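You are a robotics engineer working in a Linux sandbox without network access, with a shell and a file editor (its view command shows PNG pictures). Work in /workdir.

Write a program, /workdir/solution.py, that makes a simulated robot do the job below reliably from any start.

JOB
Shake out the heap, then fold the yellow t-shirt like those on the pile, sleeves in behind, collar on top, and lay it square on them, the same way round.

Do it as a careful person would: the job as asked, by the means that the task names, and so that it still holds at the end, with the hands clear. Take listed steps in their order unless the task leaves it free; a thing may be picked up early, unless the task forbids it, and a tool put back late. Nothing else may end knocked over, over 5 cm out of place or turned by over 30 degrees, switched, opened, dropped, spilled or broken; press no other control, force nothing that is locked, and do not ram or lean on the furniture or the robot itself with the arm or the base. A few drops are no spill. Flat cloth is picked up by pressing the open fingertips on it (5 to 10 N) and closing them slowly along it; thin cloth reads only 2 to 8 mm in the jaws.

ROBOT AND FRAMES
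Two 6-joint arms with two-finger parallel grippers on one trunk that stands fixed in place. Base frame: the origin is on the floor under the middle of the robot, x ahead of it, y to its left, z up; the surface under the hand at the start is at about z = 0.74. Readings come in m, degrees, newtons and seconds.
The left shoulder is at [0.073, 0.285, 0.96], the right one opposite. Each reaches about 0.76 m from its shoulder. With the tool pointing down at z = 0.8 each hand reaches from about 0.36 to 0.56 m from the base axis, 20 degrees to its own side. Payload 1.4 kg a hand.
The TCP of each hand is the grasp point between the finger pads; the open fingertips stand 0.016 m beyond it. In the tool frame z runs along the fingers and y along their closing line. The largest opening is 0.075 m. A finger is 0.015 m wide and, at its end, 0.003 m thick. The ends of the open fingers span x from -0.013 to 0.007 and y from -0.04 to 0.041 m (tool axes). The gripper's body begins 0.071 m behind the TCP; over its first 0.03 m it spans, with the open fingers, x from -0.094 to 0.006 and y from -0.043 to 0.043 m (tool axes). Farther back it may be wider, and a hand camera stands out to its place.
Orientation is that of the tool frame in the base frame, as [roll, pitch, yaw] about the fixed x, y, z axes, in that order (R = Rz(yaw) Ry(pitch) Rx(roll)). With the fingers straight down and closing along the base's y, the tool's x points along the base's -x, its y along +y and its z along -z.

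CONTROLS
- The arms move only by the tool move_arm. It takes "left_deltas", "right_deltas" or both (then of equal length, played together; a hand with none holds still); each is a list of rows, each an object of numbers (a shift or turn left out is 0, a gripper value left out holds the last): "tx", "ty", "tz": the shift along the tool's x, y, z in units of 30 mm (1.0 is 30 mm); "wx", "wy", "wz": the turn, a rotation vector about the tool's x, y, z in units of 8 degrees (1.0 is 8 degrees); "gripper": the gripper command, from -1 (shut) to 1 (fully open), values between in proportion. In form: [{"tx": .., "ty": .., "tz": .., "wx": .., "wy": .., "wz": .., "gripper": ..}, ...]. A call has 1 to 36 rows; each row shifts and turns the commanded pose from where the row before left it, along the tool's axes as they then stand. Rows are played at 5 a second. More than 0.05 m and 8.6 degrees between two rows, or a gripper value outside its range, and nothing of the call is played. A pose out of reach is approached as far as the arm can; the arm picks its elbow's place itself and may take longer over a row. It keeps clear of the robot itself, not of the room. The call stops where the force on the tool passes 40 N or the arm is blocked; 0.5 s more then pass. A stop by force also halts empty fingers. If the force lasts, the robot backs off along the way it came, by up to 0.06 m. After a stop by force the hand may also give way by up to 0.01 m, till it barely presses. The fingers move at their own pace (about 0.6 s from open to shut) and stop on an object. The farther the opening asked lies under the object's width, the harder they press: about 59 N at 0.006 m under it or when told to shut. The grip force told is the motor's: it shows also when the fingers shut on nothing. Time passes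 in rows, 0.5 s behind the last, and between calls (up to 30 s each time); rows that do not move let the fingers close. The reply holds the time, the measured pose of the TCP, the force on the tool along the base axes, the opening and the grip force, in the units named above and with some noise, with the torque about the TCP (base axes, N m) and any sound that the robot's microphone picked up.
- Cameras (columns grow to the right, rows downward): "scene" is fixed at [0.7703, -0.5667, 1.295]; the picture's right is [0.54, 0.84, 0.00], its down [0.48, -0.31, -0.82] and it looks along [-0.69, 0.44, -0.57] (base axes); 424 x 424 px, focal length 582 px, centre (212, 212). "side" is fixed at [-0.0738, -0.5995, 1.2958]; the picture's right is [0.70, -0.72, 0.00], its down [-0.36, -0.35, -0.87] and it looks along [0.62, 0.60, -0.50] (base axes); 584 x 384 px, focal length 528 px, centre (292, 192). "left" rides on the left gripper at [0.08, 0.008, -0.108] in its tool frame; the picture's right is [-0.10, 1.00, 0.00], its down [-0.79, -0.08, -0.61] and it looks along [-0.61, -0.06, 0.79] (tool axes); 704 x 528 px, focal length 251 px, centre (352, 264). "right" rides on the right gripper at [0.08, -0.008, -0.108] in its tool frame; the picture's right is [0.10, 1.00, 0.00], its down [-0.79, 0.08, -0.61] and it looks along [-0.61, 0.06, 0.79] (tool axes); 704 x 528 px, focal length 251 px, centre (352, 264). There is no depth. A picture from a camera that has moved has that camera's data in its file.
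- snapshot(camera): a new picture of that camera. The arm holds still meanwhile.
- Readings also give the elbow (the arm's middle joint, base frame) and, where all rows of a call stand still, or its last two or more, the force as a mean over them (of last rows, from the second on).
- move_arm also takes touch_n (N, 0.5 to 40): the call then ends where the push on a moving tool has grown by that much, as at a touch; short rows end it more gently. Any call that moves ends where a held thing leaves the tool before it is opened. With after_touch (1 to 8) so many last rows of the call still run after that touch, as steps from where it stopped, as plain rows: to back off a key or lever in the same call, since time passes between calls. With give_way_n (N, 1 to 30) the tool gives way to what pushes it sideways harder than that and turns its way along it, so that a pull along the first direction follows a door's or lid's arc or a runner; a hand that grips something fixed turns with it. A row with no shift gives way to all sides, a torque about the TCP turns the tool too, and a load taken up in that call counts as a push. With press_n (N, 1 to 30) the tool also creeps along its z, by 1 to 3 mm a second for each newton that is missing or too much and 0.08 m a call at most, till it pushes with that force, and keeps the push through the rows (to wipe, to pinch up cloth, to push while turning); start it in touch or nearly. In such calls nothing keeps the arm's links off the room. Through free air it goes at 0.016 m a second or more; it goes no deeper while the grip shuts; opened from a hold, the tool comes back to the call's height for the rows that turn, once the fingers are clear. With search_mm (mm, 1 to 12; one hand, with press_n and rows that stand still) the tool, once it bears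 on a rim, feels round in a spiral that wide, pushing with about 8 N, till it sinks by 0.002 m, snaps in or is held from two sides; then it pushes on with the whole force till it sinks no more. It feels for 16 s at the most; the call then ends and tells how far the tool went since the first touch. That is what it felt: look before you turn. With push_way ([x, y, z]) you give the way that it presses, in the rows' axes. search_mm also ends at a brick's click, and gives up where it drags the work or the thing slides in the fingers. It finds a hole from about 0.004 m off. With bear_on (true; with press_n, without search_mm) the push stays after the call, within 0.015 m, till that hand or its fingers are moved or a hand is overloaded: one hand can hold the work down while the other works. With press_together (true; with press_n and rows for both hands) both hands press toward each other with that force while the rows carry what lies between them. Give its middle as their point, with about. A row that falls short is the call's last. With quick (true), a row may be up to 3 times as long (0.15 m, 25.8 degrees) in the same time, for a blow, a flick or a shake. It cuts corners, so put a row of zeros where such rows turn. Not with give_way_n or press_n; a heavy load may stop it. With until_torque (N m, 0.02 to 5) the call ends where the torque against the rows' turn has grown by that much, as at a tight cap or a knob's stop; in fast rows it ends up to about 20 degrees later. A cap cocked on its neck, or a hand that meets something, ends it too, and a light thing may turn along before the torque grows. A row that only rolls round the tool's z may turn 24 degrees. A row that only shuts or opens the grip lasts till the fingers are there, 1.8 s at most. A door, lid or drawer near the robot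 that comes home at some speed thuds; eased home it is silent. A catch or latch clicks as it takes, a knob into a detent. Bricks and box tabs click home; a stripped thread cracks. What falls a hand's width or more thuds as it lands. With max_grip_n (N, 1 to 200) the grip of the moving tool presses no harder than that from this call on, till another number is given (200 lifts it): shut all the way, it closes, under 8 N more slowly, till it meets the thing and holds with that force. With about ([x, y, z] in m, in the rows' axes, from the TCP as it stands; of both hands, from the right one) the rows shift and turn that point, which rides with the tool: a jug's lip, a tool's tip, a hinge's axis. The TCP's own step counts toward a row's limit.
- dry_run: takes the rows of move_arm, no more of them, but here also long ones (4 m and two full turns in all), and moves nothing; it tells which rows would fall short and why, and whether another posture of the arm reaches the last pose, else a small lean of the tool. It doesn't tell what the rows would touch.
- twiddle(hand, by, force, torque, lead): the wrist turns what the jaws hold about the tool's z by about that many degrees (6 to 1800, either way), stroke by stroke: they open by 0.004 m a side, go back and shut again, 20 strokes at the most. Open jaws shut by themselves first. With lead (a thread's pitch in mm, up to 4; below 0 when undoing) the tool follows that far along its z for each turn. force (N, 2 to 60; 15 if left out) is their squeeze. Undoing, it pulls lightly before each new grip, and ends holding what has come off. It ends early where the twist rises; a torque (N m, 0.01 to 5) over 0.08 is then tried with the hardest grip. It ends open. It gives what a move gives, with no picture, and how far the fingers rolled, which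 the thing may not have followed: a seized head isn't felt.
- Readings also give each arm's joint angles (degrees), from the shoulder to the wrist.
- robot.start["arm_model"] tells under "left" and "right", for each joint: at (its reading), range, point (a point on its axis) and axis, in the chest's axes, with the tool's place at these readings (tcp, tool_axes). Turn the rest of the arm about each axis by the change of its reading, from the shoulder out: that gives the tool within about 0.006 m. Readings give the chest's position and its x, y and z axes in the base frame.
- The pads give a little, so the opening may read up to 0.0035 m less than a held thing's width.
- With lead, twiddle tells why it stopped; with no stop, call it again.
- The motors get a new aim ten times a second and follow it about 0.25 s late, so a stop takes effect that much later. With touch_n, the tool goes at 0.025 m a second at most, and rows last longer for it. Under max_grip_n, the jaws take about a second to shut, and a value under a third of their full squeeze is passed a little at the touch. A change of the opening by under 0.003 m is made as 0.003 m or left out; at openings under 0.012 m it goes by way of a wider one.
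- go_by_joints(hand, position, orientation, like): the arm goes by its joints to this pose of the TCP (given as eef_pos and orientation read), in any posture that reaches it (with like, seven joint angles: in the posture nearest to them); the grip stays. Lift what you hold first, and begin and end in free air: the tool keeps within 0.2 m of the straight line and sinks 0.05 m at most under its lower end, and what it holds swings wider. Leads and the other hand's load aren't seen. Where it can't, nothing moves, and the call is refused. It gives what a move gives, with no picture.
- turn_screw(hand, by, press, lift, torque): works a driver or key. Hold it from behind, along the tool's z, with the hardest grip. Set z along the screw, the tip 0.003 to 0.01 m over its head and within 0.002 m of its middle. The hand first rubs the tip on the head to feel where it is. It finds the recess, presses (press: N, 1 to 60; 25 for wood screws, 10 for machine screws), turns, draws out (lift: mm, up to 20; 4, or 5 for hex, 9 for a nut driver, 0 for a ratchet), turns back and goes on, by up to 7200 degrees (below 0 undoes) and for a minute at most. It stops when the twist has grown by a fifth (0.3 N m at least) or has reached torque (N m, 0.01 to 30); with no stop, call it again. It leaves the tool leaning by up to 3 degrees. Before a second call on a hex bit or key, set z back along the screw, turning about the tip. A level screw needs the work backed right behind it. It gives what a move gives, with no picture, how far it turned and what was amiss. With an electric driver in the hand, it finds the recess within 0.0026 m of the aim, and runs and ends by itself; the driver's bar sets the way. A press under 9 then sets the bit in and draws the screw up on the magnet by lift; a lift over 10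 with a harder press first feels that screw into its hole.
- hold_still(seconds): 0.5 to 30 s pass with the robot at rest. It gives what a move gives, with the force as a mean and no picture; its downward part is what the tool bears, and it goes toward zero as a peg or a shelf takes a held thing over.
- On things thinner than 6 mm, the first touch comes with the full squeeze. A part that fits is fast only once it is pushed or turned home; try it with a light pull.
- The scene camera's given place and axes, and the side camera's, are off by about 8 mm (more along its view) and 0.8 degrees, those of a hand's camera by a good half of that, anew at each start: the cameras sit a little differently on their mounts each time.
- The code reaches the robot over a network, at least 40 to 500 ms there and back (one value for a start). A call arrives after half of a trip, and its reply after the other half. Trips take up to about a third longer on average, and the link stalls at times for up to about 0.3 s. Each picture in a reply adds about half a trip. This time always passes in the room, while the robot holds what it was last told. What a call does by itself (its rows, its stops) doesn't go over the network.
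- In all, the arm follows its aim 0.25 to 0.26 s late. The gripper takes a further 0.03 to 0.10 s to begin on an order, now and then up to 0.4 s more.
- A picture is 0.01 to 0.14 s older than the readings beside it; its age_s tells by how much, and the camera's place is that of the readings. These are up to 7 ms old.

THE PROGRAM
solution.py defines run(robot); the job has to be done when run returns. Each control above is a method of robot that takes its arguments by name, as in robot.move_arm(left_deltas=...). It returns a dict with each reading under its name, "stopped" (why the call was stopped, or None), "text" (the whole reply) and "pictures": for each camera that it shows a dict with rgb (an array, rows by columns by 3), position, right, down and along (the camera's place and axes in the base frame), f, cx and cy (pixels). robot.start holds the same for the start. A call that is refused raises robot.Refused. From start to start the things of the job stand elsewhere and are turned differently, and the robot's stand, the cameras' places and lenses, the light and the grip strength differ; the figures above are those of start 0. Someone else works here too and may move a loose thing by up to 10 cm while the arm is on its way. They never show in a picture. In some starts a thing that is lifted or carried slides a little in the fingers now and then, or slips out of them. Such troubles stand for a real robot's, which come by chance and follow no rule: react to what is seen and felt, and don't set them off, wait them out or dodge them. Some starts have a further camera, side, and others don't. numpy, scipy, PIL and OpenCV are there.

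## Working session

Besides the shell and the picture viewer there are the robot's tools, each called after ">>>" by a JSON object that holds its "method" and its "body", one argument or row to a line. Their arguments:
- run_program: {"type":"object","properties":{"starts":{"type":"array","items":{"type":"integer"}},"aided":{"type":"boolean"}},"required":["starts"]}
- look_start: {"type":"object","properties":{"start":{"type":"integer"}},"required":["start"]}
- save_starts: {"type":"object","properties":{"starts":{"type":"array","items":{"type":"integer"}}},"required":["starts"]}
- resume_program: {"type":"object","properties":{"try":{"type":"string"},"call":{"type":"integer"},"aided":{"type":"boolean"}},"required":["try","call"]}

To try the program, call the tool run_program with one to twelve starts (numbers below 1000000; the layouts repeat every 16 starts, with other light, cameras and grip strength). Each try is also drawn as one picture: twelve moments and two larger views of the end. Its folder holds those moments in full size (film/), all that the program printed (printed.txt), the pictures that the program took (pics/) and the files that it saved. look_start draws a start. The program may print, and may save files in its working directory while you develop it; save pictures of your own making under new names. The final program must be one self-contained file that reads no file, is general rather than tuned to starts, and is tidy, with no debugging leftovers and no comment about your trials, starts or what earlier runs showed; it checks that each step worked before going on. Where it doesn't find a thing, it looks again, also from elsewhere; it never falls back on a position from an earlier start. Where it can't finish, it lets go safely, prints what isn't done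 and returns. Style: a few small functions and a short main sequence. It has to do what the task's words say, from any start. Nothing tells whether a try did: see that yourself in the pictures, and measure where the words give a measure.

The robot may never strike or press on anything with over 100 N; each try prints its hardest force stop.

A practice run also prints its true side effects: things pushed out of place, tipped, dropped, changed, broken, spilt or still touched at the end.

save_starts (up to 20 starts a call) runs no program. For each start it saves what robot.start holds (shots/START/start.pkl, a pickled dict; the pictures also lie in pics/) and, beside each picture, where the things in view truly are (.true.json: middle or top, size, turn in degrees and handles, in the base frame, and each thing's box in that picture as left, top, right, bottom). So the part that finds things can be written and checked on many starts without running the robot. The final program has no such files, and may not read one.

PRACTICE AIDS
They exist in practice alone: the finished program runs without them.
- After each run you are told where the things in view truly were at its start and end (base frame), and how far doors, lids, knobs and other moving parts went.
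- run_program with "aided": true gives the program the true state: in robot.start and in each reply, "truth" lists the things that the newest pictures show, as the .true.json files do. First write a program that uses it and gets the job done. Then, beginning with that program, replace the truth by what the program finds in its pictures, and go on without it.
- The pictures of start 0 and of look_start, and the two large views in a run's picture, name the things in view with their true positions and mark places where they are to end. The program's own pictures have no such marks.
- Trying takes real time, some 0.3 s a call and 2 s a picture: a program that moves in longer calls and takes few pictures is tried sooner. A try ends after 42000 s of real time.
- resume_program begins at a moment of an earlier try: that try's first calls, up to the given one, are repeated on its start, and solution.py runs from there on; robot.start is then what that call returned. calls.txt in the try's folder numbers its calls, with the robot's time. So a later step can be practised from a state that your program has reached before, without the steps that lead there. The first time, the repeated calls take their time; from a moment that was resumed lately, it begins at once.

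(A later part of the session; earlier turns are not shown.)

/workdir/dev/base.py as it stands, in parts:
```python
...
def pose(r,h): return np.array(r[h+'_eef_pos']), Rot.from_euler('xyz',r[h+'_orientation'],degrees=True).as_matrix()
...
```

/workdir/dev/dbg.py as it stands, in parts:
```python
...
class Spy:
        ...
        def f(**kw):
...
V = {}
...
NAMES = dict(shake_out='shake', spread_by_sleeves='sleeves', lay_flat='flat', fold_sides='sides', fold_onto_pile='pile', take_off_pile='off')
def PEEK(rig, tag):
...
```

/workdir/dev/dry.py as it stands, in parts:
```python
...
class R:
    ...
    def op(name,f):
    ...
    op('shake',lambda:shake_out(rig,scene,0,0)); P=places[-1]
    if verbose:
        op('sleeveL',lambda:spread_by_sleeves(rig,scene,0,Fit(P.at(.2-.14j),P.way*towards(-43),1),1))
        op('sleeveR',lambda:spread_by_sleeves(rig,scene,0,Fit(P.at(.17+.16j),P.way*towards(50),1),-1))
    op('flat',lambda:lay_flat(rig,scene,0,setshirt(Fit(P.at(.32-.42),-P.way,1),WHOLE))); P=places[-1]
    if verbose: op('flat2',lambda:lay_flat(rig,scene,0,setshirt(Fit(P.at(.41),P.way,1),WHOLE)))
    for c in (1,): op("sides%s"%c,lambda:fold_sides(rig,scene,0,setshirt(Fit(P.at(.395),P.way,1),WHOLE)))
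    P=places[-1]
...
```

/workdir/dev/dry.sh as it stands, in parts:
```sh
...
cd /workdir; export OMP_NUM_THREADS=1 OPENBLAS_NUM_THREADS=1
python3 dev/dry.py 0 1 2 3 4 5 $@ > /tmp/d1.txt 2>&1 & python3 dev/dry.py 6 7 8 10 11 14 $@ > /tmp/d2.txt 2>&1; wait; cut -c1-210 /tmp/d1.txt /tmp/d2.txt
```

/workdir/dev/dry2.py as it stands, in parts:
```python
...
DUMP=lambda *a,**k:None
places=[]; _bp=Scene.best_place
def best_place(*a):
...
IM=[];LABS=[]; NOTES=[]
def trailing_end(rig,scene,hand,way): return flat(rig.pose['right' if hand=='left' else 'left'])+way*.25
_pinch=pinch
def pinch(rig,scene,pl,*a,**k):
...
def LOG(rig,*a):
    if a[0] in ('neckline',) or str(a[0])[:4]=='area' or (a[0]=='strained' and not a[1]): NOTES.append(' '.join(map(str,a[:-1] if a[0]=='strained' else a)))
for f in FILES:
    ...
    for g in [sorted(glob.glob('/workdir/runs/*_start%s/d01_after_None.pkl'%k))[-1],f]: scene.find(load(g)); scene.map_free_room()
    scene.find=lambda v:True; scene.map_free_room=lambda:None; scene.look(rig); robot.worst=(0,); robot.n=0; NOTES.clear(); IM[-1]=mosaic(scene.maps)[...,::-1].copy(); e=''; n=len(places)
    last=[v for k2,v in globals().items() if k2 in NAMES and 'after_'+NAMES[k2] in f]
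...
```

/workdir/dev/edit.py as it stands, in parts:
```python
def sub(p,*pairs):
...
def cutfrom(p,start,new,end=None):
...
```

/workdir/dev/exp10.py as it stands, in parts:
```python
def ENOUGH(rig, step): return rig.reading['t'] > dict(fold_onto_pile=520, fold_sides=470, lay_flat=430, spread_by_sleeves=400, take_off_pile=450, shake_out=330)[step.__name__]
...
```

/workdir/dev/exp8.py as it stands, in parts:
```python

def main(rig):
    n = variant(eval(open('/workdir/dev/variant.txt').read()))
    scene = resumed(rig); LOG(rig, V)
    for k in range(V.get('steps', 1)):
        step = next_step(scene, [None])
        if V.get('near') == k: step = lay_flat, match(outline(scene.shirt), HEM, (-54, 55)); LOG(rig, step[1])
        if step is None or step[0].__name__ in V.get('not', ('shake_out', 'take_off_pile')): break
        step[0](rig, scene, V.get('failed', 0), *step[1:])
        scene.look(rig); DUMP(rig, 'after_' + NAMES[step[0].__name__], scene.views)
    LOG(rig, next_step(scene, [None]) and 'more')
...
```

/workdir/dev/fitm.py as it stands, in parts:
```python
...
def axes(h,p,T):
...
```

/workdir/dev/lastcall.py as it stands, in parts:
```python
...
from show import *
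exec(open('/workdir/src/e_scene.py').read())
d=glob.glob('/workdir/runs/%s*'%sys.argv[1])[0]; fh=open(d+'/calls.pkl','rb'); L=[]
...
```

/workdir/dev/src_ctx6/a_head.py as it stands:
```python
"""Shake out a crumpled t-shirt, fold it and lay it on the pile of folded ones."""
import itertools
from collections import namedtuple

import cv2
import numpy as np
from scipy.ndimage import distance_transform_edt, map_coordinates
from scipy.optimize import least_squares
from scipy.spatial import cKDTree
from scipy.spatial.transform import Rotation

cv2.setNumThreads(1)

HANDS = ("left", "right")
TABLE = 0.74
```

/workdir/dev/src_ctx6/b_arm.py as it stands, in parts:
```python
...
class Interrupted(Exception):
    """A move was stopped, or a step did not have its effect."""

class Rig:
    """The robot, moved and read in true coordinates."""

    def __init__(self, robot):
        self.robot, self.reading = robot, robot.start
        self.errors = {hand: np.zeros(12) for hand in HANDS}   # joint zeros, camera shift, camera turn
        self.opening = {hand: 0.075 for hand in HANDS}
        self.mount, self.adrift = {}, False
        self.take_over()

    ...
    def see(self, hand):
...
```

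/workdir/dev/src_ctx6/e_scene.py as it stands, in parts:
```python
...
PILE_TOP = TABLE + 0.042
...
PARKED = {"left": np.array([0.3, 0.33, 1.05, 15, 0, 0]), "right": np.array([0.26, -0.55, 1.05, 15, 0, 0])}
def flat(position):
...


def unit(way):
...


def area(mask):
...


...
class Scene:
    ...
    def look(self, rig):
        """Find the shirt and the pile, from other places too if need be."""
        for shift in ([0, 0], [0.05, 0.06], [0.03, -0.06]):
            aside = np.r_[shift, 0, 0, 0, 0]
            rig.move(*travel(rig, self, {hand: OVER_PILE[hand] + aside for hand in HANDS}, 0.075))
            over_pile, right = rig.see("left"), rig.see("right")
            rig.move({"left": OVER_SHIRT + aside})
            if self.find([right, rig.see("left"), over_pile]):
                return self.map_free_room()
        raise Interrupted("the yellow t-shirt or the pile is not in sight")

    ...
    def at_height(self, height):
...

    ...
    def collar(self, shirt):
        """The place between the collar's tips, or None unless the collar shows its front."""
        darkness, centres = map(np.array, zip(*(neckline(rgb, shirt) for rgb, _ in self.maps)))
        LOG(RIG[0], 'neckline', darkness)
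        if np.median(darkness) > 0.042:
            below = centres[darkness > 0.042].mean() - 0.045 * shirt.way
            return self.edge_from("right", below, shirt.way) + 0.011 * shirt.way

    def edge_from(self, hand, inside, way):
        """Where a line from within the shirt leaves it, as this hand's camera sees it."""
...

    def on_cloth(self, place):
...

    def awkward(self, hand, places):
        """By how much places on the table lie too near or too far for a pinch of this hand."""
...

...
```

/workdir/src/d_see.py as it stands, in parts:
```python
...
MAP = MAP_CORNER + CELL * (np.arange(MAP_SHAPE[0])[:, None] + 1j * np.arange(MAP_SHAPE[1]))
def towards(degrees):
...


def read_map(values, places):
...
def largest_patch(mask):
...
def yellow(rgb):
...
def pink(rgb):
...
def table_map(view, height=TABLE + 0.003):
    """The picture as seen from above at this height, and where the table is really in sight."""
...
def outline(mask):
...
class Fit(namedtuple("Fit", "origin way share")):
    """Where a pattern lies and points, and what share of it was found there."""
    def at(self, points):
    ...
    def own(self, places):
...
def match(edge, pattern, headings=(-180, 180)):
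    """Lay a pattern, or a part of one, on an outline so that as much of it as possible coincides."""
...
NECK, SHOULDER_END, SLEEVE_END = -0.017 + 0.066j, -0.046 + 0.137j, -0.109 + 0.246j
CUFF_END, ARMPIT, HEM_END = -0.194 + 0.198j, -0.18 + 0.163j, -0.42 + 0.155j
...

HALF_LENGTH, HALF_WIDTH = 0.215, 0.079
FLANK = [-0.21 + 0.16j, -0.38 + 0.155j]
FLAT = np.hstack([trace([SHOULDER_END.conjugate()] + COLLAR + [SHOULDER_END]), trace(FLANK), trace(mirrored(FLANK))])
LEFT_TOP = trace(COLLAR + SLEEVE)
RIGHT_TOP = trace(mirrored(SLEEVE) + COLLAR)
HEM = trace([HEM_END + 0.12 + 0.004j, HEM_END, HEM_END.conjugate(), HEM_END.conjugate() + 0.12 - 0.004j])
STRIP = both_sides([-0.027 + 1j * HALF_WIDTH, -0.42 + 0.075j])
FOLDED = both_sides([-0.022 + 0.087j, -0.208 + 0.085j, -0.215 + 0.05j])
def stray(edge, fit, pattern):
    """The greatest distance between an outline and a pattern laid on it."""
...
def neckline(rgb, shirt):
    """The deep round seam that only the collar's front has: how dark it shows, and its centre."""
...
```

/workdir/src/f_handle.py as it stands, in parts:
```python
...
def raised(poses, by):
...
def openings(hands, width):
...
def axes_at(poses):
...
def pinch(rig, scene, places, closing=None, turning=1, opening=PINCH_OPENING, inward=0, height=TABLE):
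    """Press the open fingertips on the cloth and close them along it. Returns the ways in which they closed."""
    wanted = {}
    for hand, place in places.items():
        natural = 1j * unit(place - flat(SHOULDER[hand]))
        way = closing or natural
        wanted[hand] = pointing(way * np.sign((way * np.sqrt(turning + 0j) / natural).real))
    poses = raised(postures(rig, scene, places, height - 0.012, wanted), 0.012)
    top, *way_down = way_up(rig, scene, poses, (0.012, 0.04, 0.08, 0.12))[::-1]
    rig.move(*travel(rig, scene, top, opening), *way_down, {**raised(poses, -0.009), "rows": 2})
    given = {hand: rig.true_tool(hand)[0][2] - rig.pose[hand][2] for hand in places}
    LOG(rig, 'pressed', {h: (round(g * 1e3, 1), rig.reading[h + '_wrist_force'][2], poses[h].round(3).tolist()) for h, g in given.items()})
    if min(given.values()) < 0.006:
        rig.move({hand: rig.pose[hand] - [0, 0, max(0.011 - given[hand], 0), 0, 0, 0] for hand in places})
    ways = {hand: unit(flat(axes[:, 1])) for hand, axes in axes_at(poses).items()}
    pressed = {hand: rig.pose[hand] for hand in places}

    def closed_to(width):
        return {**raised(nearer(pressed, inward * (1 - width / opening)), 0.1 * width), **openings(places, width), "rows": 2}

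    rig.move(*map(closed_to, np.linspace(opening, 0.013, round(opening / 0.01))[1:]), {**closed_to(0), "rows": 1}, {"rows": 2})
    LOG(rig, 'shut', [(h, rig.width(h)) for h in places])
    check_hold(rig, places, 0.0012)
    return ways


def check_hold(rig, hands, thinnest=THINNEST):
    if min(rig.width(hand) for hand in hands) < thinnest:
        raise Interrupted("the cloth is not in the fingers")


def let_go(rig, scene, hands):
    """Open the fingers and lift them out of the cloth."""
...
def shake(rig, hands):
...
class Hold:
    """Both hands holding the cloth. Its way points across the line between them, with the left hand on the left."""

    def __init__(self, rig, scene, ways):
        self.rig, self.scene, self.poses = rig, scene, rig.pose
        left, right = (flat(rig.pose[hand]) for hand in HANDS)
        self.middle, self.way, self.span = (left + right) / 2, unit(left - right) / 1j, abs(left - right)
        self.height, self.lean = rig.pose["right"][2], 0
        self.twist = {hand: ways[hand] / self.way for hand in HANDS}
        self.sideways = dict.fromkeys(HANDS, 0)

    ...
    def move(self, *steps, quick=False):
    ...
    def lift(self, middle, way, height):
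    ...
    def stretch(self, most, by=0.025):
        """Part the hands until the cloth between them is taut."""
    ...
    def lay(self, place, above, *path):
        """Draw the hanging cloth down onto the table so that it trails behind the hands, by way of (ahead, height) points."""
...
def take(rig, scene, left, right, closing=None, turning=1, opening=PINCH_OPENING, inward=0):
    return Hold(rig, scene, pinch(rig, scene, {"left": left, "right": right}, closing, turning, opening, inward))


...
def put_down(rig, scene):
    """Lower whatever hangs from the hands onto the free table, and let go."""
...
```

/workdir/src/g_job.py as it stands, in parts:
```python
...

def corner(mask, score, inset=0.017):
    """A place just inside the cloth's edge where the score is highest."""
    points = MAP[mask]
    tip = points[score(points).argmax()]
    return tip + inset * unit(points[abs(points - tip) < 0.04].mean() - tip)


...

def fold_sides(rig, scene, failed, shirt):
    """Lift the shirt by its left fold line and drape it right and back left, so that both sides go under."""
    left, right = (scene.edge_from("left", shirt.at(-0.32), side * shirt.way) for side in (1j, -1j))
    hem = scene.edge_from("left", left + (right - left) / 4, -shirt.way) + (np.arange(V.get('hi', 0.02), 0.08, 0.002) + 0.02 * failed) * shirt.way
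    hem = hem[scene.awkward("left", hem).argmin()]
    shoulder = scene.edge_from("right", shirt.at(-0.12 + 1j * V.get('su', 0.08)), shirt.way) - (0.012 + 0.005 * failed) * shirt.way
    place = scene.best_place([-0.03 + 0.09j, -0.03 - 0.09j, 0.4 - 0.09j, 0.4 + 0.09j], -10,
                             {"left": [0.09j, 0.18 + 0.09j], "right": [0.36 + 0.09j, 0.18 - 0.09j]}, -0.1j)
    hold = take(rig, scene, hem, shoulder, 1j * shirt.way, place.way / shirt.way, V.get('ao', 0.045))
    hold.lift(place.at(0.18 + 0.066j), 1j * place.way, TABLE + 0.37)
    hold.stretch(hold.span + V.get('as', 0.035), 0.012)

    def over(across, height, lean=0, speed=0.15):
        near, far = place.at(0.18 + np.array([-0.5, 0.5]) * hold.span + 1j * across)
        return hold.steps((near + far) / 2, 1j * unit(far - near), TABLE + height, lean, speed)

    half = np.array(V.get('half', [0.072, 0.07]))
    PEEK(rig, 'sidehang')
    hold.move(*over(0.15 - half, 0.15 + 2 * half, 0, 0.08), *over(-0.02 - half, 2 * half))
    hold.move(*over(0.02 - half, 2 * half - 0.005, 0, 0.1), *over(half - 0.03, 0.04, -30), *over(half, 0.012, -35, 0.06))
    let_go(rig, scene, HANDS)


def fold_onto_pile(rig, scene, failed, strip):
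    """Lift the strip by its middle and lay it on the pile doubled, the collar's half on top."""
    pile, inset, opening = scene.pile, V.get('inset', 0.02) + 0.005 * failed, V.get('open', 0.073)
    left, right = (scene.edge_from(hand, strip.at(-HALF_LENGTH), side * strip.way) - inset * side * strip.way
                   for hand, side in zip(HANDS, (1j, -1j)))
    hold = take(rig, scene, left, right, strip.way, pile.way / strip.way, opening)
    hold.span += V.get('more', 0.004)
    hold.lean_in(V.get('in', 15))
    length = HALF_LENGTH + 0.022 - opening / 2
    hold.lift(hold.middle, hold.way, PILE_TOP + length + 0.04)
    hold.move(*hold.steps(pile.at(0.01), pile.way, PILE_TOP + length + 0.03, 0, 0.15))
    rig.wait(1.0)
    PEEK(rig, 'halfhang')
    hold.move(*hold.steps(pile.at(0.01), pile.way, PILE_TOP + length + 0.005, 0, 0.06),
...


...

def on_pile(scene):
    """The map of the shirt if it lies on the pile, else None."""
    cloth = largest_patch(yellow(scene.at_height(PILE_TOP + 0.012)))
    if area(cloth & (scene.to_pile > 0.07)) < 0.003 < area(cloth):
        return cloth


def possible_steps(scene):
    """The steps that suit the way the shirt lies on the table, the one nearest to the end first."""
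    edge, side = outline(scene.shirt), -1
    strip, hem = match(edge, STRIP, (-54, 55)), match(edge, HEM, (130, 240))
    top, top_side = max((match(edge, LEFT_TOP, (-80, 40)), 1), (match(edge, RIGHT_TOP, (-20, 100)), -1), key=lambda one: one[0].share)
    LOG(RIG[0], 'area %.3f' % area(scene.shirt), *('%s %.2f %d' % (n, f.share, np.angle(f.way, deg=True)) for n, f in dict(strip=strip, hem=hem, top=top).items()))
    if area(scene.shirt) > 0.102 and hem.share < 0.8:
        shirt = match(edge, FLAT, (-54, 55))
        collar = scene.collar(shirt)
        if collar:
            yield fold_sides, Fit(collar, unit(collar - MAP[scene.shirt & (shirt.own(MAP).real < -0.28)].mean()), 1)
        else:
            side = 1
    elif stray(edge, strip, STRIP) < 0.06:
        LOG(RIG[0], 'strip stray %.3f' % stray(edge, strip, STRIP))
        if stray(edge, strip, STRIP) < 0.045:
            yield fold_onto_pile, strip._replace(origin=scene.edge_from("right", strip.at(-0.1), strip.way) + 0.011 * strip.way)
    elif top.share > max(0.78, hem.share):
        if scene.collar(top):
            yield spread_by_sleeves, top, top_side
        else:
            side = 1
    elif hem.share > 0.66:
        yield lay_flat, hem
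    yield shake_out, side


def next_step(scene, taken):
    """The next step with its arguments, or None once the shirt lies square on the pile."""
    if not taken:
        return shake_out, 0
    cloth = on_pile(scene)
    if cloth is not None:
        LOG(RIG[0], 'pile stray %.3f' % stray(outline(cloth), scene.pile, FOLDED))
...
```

View /workdir/dev/m1.png

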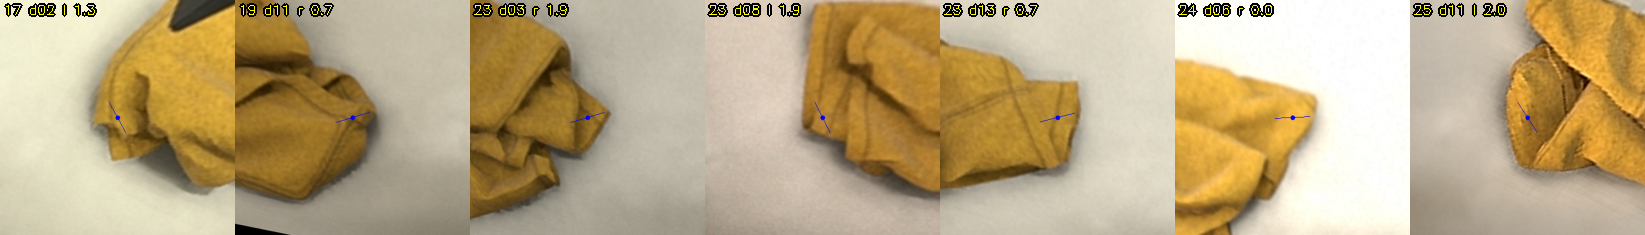

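```bash
cd /workdir && python3 - <<'E'
exec(open('dev/edit.py').read())
cutfrom('src/g_job.py','def corner','''def corner(mask, score, inset):
    """A place just inside the cloth's edge where the score is highest."""
    points = MAP[mask]
    if len(points) < 50:
        raise Interrupted("the cloth is not in sight")
    tip = points[score(points).argmax()]
    return tip + inset * unit(points[abs(points - tip) < 0.04].mean() - tip + 1e-9)


def trailing_end(rig, scene, hand, way, inset):
    view = rig.see(hand)
    DUMP(rig, 'tip', [view])
    rgb, seen = table_map(view)
    return corner(largest_patch(yellow(rgb) & seen), lambda points: (points / way).real - 3 * scene.awkward(hand, points), inset)


def take_trailing_end(rig, scene, hand, way):
    """Pinch the end of the cloth that trails this way from the other hand."""
    above = {hand: rig.pose[hand], **openings([hand], WIDE_OPEN)}
    for inset in (0.02, 0.027, 0.035):
        try:
            return pinch(rig, scene, {hand: trailing_end(rig, scene, hand, way, inset)}, opening=inset + 0.016)
        except Empty:
            LOG(rig, 'again')
            let_go(rig, scene, [hand])
            rig.move(above)
    raise Empty


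def shake_out(rig, scene, failed, side):
    """Hang the shirt from a corner, take its lowest point twice over, and spread it between the hands.

    The right hand ends with the side that it began at, so beginning on the left turns the other face up.
    """
    place = scene.best_place([0.25j, -0.25j, 0.3 - 0.17j, 0.3 + 0.17j], 10,
                             {"left": [0.22j, -0.03 + 0.18j, 0.28 + 0.12j], "right": -0.01 - 0.22j}, 0.32 + 0.22j)
    y = place.origin.imag + 0.17
    thin = 1 - cv2.blur(np.float32(scene.shirt), (41, 41))
    rig.move({"left": PARKED["left"]})
    first = corner(scene.shirt, lambda points: read_map(thin, points) + side * (points * towards(70 * failed)).imag
                   - 20 * scene.awkward("right", points), 0.018)
    pinch(rig, scene, {"right": first}, opening=0.035)
    rig.move(raised({"right": rig.pose["right"]}, 0.04), {"right": [0.37, y - 0.15, 1.05, 25, 0, 0], "speed": 0.35},
             {"right": [0.35, y - 0.1, 1.385, 82, 0, 0], "speed": 0.4}, quick=True)
    shake(rig, ["right"])
    rig.move({"right": [0.36, y, TABLE + 0.52, 60, 0, 0]},
             {"right": [0.34, y - 0.33, TABLE + 0.2, 30, 0, 0], "left": [0.27, y + 0.04, 0.985, 5, 0, 30]})
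    take_trailing_end(rig, scene, "left", 1j)
    rig.move({"right_opening": WIDE_OPEN, "rows": 1}, {"right": [0.25, -0.58, 1.0, 10, 0, 0], **raised({"left": rig.pose["left"]}, 0.15)})
    rig.move({"left": [0.32, -0.2, 1.4, 85, 0, 0], "speed": 0.4}, quick=True)
    shake(rig, ["left"])
    rig.move({"left": [0.32, -0.3, TABLE + 0.53, 75, 0, 0]}, {"left": [0.34, -0.02, TABLE + 0.27, 45, 0, 0]},
             {"right": [0.26, -0.36, 0.985, 5, 0, 0]})
    take_trailing_end(rig, scene, "right", -1j)
    hold = Hold(rig, scene)
    hold.span = 0.38
    hold.move(raised({"right": rig.pose["right"]}, 0.1), hold.step(place.at(0.16), place.way, TABLE + 0.46))
    hold.stretch(0.6)
    shake(rig, HANDS)
    hold.lay(place, (0.32, 0.39), (0.015, 0.08, 0.2), (0, 0.012, 0.1))


def spread_by_sleeves(rig, scene, failed, left, right, side):
    """Take one sleeve's end and the other shoulder, and lay the shirt out with its hem toward the robot."""
    hem = np.array([0.155j, -0.155j]) - 0.04j * side
    place = scene.best_place([*hem, 0.33 - 0.25j, 0.33 + 0.23j], 5,
                             {"left": [hem[0], 0.28 + 0.22j], "right": [hem[1], 0.33 - 0.25j]}, 0.28 + 0.19j)
    hold = take(rig, scene, left, right, opening=0.036 + 0.005 * failed)
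    hold.lift(place.at(0.13), place.way, TABLE + 0.52)
    hold.stretch(0.6)
    shake(rig, HANDS)
    hold.lay(place, (-0.02, 0.41), (0, 0.35, 0.2), (0.26, 0.09, 0.2), (0.28, 0.035, 0.1))


def hem_corner(scene, hand, hem):
    """The hem's edge, half a pinch in from its corner on this hand's side."""
    side = np.sign(hem.way.real) * (1 if hand == "left" else -1)
    end, outward = hem.at(HEM_END.real + 1j * side * HEM_END.imag), hem.way * unit(1j * side - 1)
    tip = corner(scene.seen_by[hand], lambda points: (points / outward).real - 15 * abs(points - end) ** 2, 0)
    return scene.edge_from(hand, scene.on_cloth(tip + hem.way * (0.02 - 0.016j * side)), -hem.way)


def lay_flat(rig, scene, failed, left, right, way):
    """Take both corners of the hem and lay the shirt out with its collar away from the robot."""
    shape = [-0.01 + 0.155j, -0.01 - 0.155j, 0.2 - 0.17j, 0.28 - 0.23j, 0.4 - 0.15j, 0.4 + 0.12j, 0.28 + 0.17j]
    place = scene.best_place(shape, 5, {"left": [0.145j, 0.09j], "right": [-0.145j, 0.38 + 0.09j]}, 0.41 + 0.15j)
    hold = take(rig, scene, left + 0.005 * failed * way, right + 0.005 * failed * way, 1j * way, opening=0.045, inward=0.015)
    hold.lift(place.at(0.18), place.way, TABLE + 0.55)
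    hold.stretch(0.35, 0.015)
    shake(rig, HANDS)
    PEEK(rig, 'hemhang')
    hold.lay(place, (0.42, 0.44), (0.39, 0.37, 0.2), (0.04, 0.03, 0.2), (0, 0.012, 0.1))


''','def fold_sides')
sub('src/g_job.py',"V.get('su', 0.08)","V.get('su', 0.086)","[0.072, 0.07]","[0.08, 0.083]","V.get('in', 15)","V.get('in', 6)")
cutfrom('src/g_job.py','def on_pile','''def on_pile(scene):
    """The map of the shirt if it lies on the pile, else None."""
    cloth = largest_patch(yellow(scene.at_height(PILE_TOP + 0.012)))
    if area(cloth & (scene.to_pile > 0.07)) < 0.003 < area(cloth):
        return cloth


def neat(scene, cloth):
    """Whether the shirt covers the pile's outline and no more, with the collar's front showing."""
    uncovered = pink(scene.at_height(PILE_TOP - 0.007)) & (scene.to_pile > 0.005) & (scene.to_pile < 0.15)
    LOG(RIG[0], 'pile stray %.3f uncovered %.4f' % (stray(outline(cloth), scene.pile, FOLDED), area(uncovered)), neckline(scene.at_height(PILE_TOP + 0.025), scene.pile)[0])
    return stray(outline(cloth), scene.pile, FOLDED) < V.get('neat', 0.025) and area(uncovered) < 0.002


def sleeve_grips(scene, top, side):
    """The handiest places at the end of this side's sleeve and on the other shoulder, the left one first."""
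    cuff, shoulder = np.linspace(SLEEVE_END, CUFF_END, 6) - 0.005 - 0.016j, np.linspace(SHOULDER_END, NECK, 6)[:4].conj() - 0.017
    lines = (cuff, shoulder) if side > 0 else (shoulder.conj(), cuff.conj())
    lines = [np.array([scene.on_cloth(place) for place in top.at(line)]) for line in lines]
    return [line[np.maximum(scene.awkward(hand, line), 0.01).argmin()] for hand, line in zip(HANDS, lines)]


def handy(scene, grips):
    return all(scene.awkward(hand, place) < 0.045 for hand, place in zip(HANDS, grips))


def possible_steps(scene):
    """The steps that suit the way the shirt lies on the table, the one nearest to the end first."""
    edge = outline(scene.shirt)
    strip, whole, near_hem = (match(edge, pattern, (-54, 55)) for pattern in (STRIP, FLAT, HEM))
    far_hem = match(edge, HEM, (130, 240))
    top, side = max((match(edge, LEFT_TOP, (-80, 40)), 1), (match(edge, RIGHT_TOP, (10, 100)), -1), (whole, 1), (strip, 0),
                    key=lambda one: one[0].share)
    LOG(RIG[0], 'area %.3f' % area(scene.shirt), *('%s %.2f %d' % (n, f.share, np.angle(f.way, deg=True)) for n, f in dict(whole=whole, near=near_hem, far=far_hem, top=top).items()), 'stray %.3f' % stray(edge, strip, STRIP))
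    collar = scene.collar(top)
    if stray(edge, strip, STRIP) < 0.035:
        yield fold_onto_pile, strip._replace(origin=scene.edge_from("right", strip.at(-0.1), strip.way) + 0.011 * strip.way)
    if collar and area(scene.shirt) > 0.105 and near_hem.share > 0.6:
        LOG(RIG[0], 'own', np.round(near_hem.own(collar), 3))
        if abs(near_hem.own(collar).real - 0.008) < 0.022 and abs(near_hem.own(collar).imag) < 0.06:
            yield fold_sides, Fit(collar, unit(collar - near_hem.at(HEM_END.real)), 1)
    if collar and side and top.share > 0.6 and handy(scene, sleeve_grips(scene, top, side)):
        yield spread_by_sleeves, *sleeve_grips(scene, top, side), side
    for hem, inset in ((near_hem, 0.01), (far_hem, 0.004)):
        grips = [hem_corner(scene, hand, hem) + inset * hem.way for hand in HANDS]
        if hem.share > 0.68 and (collar or top.share < max(hem.share, 0.72)) and handy(scene, grips):
            yield lay_flat, *grips, hem.way
    yield shake_out, -1 if collar else 1


def next_step(scene, done, failed=()):
    """The next step with its arguments, or None once the shirt lies square on the pile."""
    if not done and not failed:
        return shake_out, 0
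    cloth = on_pile(scene)
    if cloth is not None:
        return None if neat(scene, cloth) else (take_off_pile, cloth)
    return next(step for step in possible_steps(scene) if step[0] is shake_out
                or (step[0] not in done[-1:] and done[-6:].count(step[0]) < 3 and failed.count(step[0]) < 3))


def work(rig, scene):
    done, failed = [], []
    while len(done) < 40 and len(failed) < 9:
        step = [None]
        try:
            if failed:
                put_down(rig, scene)
            scene.look(rig)
            DUMP(rig, 'after_%s' % ('%s!' % (failed[-1] and NAMES[failed[-1].__name__]) if failed else done and NAMES[done[-1].__name__] or None), scene.views)
            step = next_step(scene, done, failed)
            if step is None:
                return True
            if ENOUGH(rig, step[0]): break
            step[0](rig, scene, failed.count(step[0]) % 3, *step[1:])
            done, failed = done + [step[0]], []
        except Interrupted as reason:
            LOG(rig, 'INTERRUPTED', repr(reason))
            failed.append(step[0])
    return False
''',None)
sub('src/b_arm.py','''class Rig:''','''class Empty(Interrupted):
    """The cloth is not in the fingers."""


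class Rig:''',"{hand: 0.075 for hand in HANDS}","dict.fromkeys(HANDS, WIDE_OPEN)")
sub('src/a_head.py',"TABLE = 0.74","TABLE = 0.74\nWIDE_OPEN = 0.075")
sub('src/e_scene.py',"for hand in HANDS}, 0.075))","for hand in HANDS}, WIDE_OPEN))",
"""        if np.median(darkness) > 0.042:
            below = centres[darkness > 0.042].mean()""","""        if darkness.mean() > 0.037:
            below = centres[darkness > 0.037].mean()""")
sub('src/f_handle.py','raise Interrupted("the cloth is not in the fingers")','raise Empty',
" Returns the ways in which they closed.","","    ways = {hand: unit(flat(axes[:, 1])) for hand, axes in axes_at(poses).items()}\n","","    return ways\n","",
"def __init__(self, rig, scene, ways):","def __init__(self, rig, scene):",
"{hand: ways[hand] / self.way for hand in HANDS}","{hand: unit(flat(axes[:, 1])) / self.way for hand, axes in axes_at(rig.pose).items()}",
"""    return Hold(rig, scene, pinch(rig, scene, {"left": left, "right": right}, closing, turning, opening, inward))""",
"""    pinch(rig, scene, {"left": left, "right": right}, closing, turning, opening, inward)
    return Hold(rig, scene)""")
sub('src/d_see.py',"0.215, 0.079","0.215, 0.084","-0.42 + 0.075j","-0.42 + 0.08j")
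sub('dev/dry2.py',"def trailing_end(rig,scene,hand,way)","def trailing_end(rig,scene,hand,way,inset)","a[0] in ('neckline',)","a[0] in ('neckline','own')")
sub('dev/dry.py',"def trailing_end(rig,scene,hand,way)","def trailing_end(rig,scene,hand,way,inset)")
cutfrom('dev/dry.py',"    if verbose:\n","""    if verbose:
        op('sleeveL',lambda:spread_by_sleeves(rig,scene,0,*sleeve_grips(scene,Fit(P.at(.2-.14j),P.way*towards(-43),1),1),1)); Q=places[-1]
        op('flatL',lambda:lay_flat(rig,scene,0,Q.at(.02+.1j),Q.at(.02-.18j),Q.way))
    op('sleeveR',lambda:spread_by_sleeves(rig,scene,0,*sleeve_grips(scene,Fit(P.at(.15+.14j),P.way*towards(45),1),-1),-1)); Q=places[-1]
    op('flat',lambda:lay_flat(rig,scene,0,Q.at(.02+.18j),Q.at(.02-.1j),Q.way)); P=places[-1]
""","    for c in (1,)")
sub('dev/exp8.py',"        if V.get('near') == k: step = lay_flat, match(outline(scene.shirt), HEM, (-54, 55)); LOG(rig, step[1])\n","","    for k in range","    done = [None]\n    for k in range","step = next_step(scene, [None])","step = next_step(scene, done)","        scene.look(rig);","        done.append(step[0]); scene.look(rig);")
E
./mk.sh exp10; tail -5 src/g_job.py; dev/dry.sh -v; python3 dev/dry2.py runs/025*/d*after_shake.pkl runs/03[67]*/d*after_{sleeves,flat,sides}.pkl runs/03[01]*/d*after_flat.pkl 2>&1 | cut -c5-250
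```

```text
            done, failed = done + [step[0]], []
        except Interrupted as reason:
            LOG(rig, 'INTERRUPTED', repr(reason))
            failed.append(step[0])
    return False
0 flatL sim 33 cpu 1.8 place (0.25-0.24j) 5 cost 0.003 (0.007, 'room1-2', 'call', 2, [0.29, -0.1, 0.72, -4.49, -4.82, 44.05], [0.24, -0.37, 0.72, -20.19, -2.5, 6.73])  
0 sides1 sim 24 cpu 1.7 place (0.26-0.2j) -10 cost 0.002 (0.009, 'room0-2', 'call', 9, [0.26, -0.12, 0.76, 10.08, -25.25, 55.69], [0.65, -0.18, 0.76, 38.72, -33.88, -0.27])  
1 flat sim 33 cpu 1.6 place (0.21-0.14j) 0 cost 0.058 (0.009, 'room0-3', 'call', 2, [0.24, 0.04, 0.72, -0.45, -1.5, 112.02], [0.26, -0.24, 0.72, -15.07, 2.25, -8.22])  
2 sides1 sim 26 cpu 2.0 place (0.23-0.24j) -5 cost 0.003 (0.007, 'room1-2', 'call', 9, [0.22, -0.18, 0.78, 20.3, -22.68, 90.41], [0.62, -0.21, 0.78, 25.57, -13.46, -25.94])  
3 flat sim 33 cpu 2.0 place (0.24-0.23j) 5 cost 0.002 (0.009, 'room0-2', 'call', 2, [0.28, -0.06, 0.72, -1.5, -2.73, 70.86], [0.3, -0.34, 0.72, -3.67, -0.8, 11.65])  
4 sides1 sim 25 cpu 1.9 place (0.24-0.2j) -10 cost 0.001 (0.007, 'room1-2', 'call', 9, [0.23, -0.14, 0.78, 19.41, -20.66, 68.54], [0.63, -0.21, 0.78, 21.61, -12.56, -24.84])  
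8 flat sim 33 cpu 1.9 place (0.21-0.21j) 0 cost 0.041 (0.011, 'room0-3', 'call', 2, [0.24, -0.06, 0.72, -1.04, -3.86, 112.84], [0.26, -0.34, 0.72, -13.23, 1.28, -5.17])  
14 flat sim 32 cpu 2.1 place (0.24-0.29j) 5 cost 0.007 (0.007, 'room0-3', 'call', 2, [0.25, -0.13, 0.72, -0.14, -1.94, 112.12], [0.3, -0.41, 0.72, -3.38, -1.97, 28.59])  
eback (most recent call last):
le "/workdir/dev/dry2.py", line 49, in <module>
step=next_step(scene,last); name=step and NAMES[step[0].__name__]
le "solution.py", line 1032, in next_step
le "solution.py", line 1032, in <genexpr>
le "solution.py", line 1016, in possible_steps
le "solution.py", line 998, in handy
le "solution.py", line 998, in <genexpr>
le "solution.py", line 553, in awkward
le "solution.py", line 318, in read_map
raise RuntimeError('input and output rank must be > 0')
imeError: input and output rank must be > 0
```

```bash
cd /workdir && wc -l src/* && cat mk.sh
```

```text
   16 src/a_head.py
  205 src/b_arm.py
   80 src/c_calib.py
  163 src/d_see.py
  202 src/e_scene.py
  159 src/f_handle.py
  229 src/g_job.py
 1054 total
#!/bin/sh
cd /workdir; cat src/[a-g]_*.py dev/dbg.py dev/$1.py > solution.py
```

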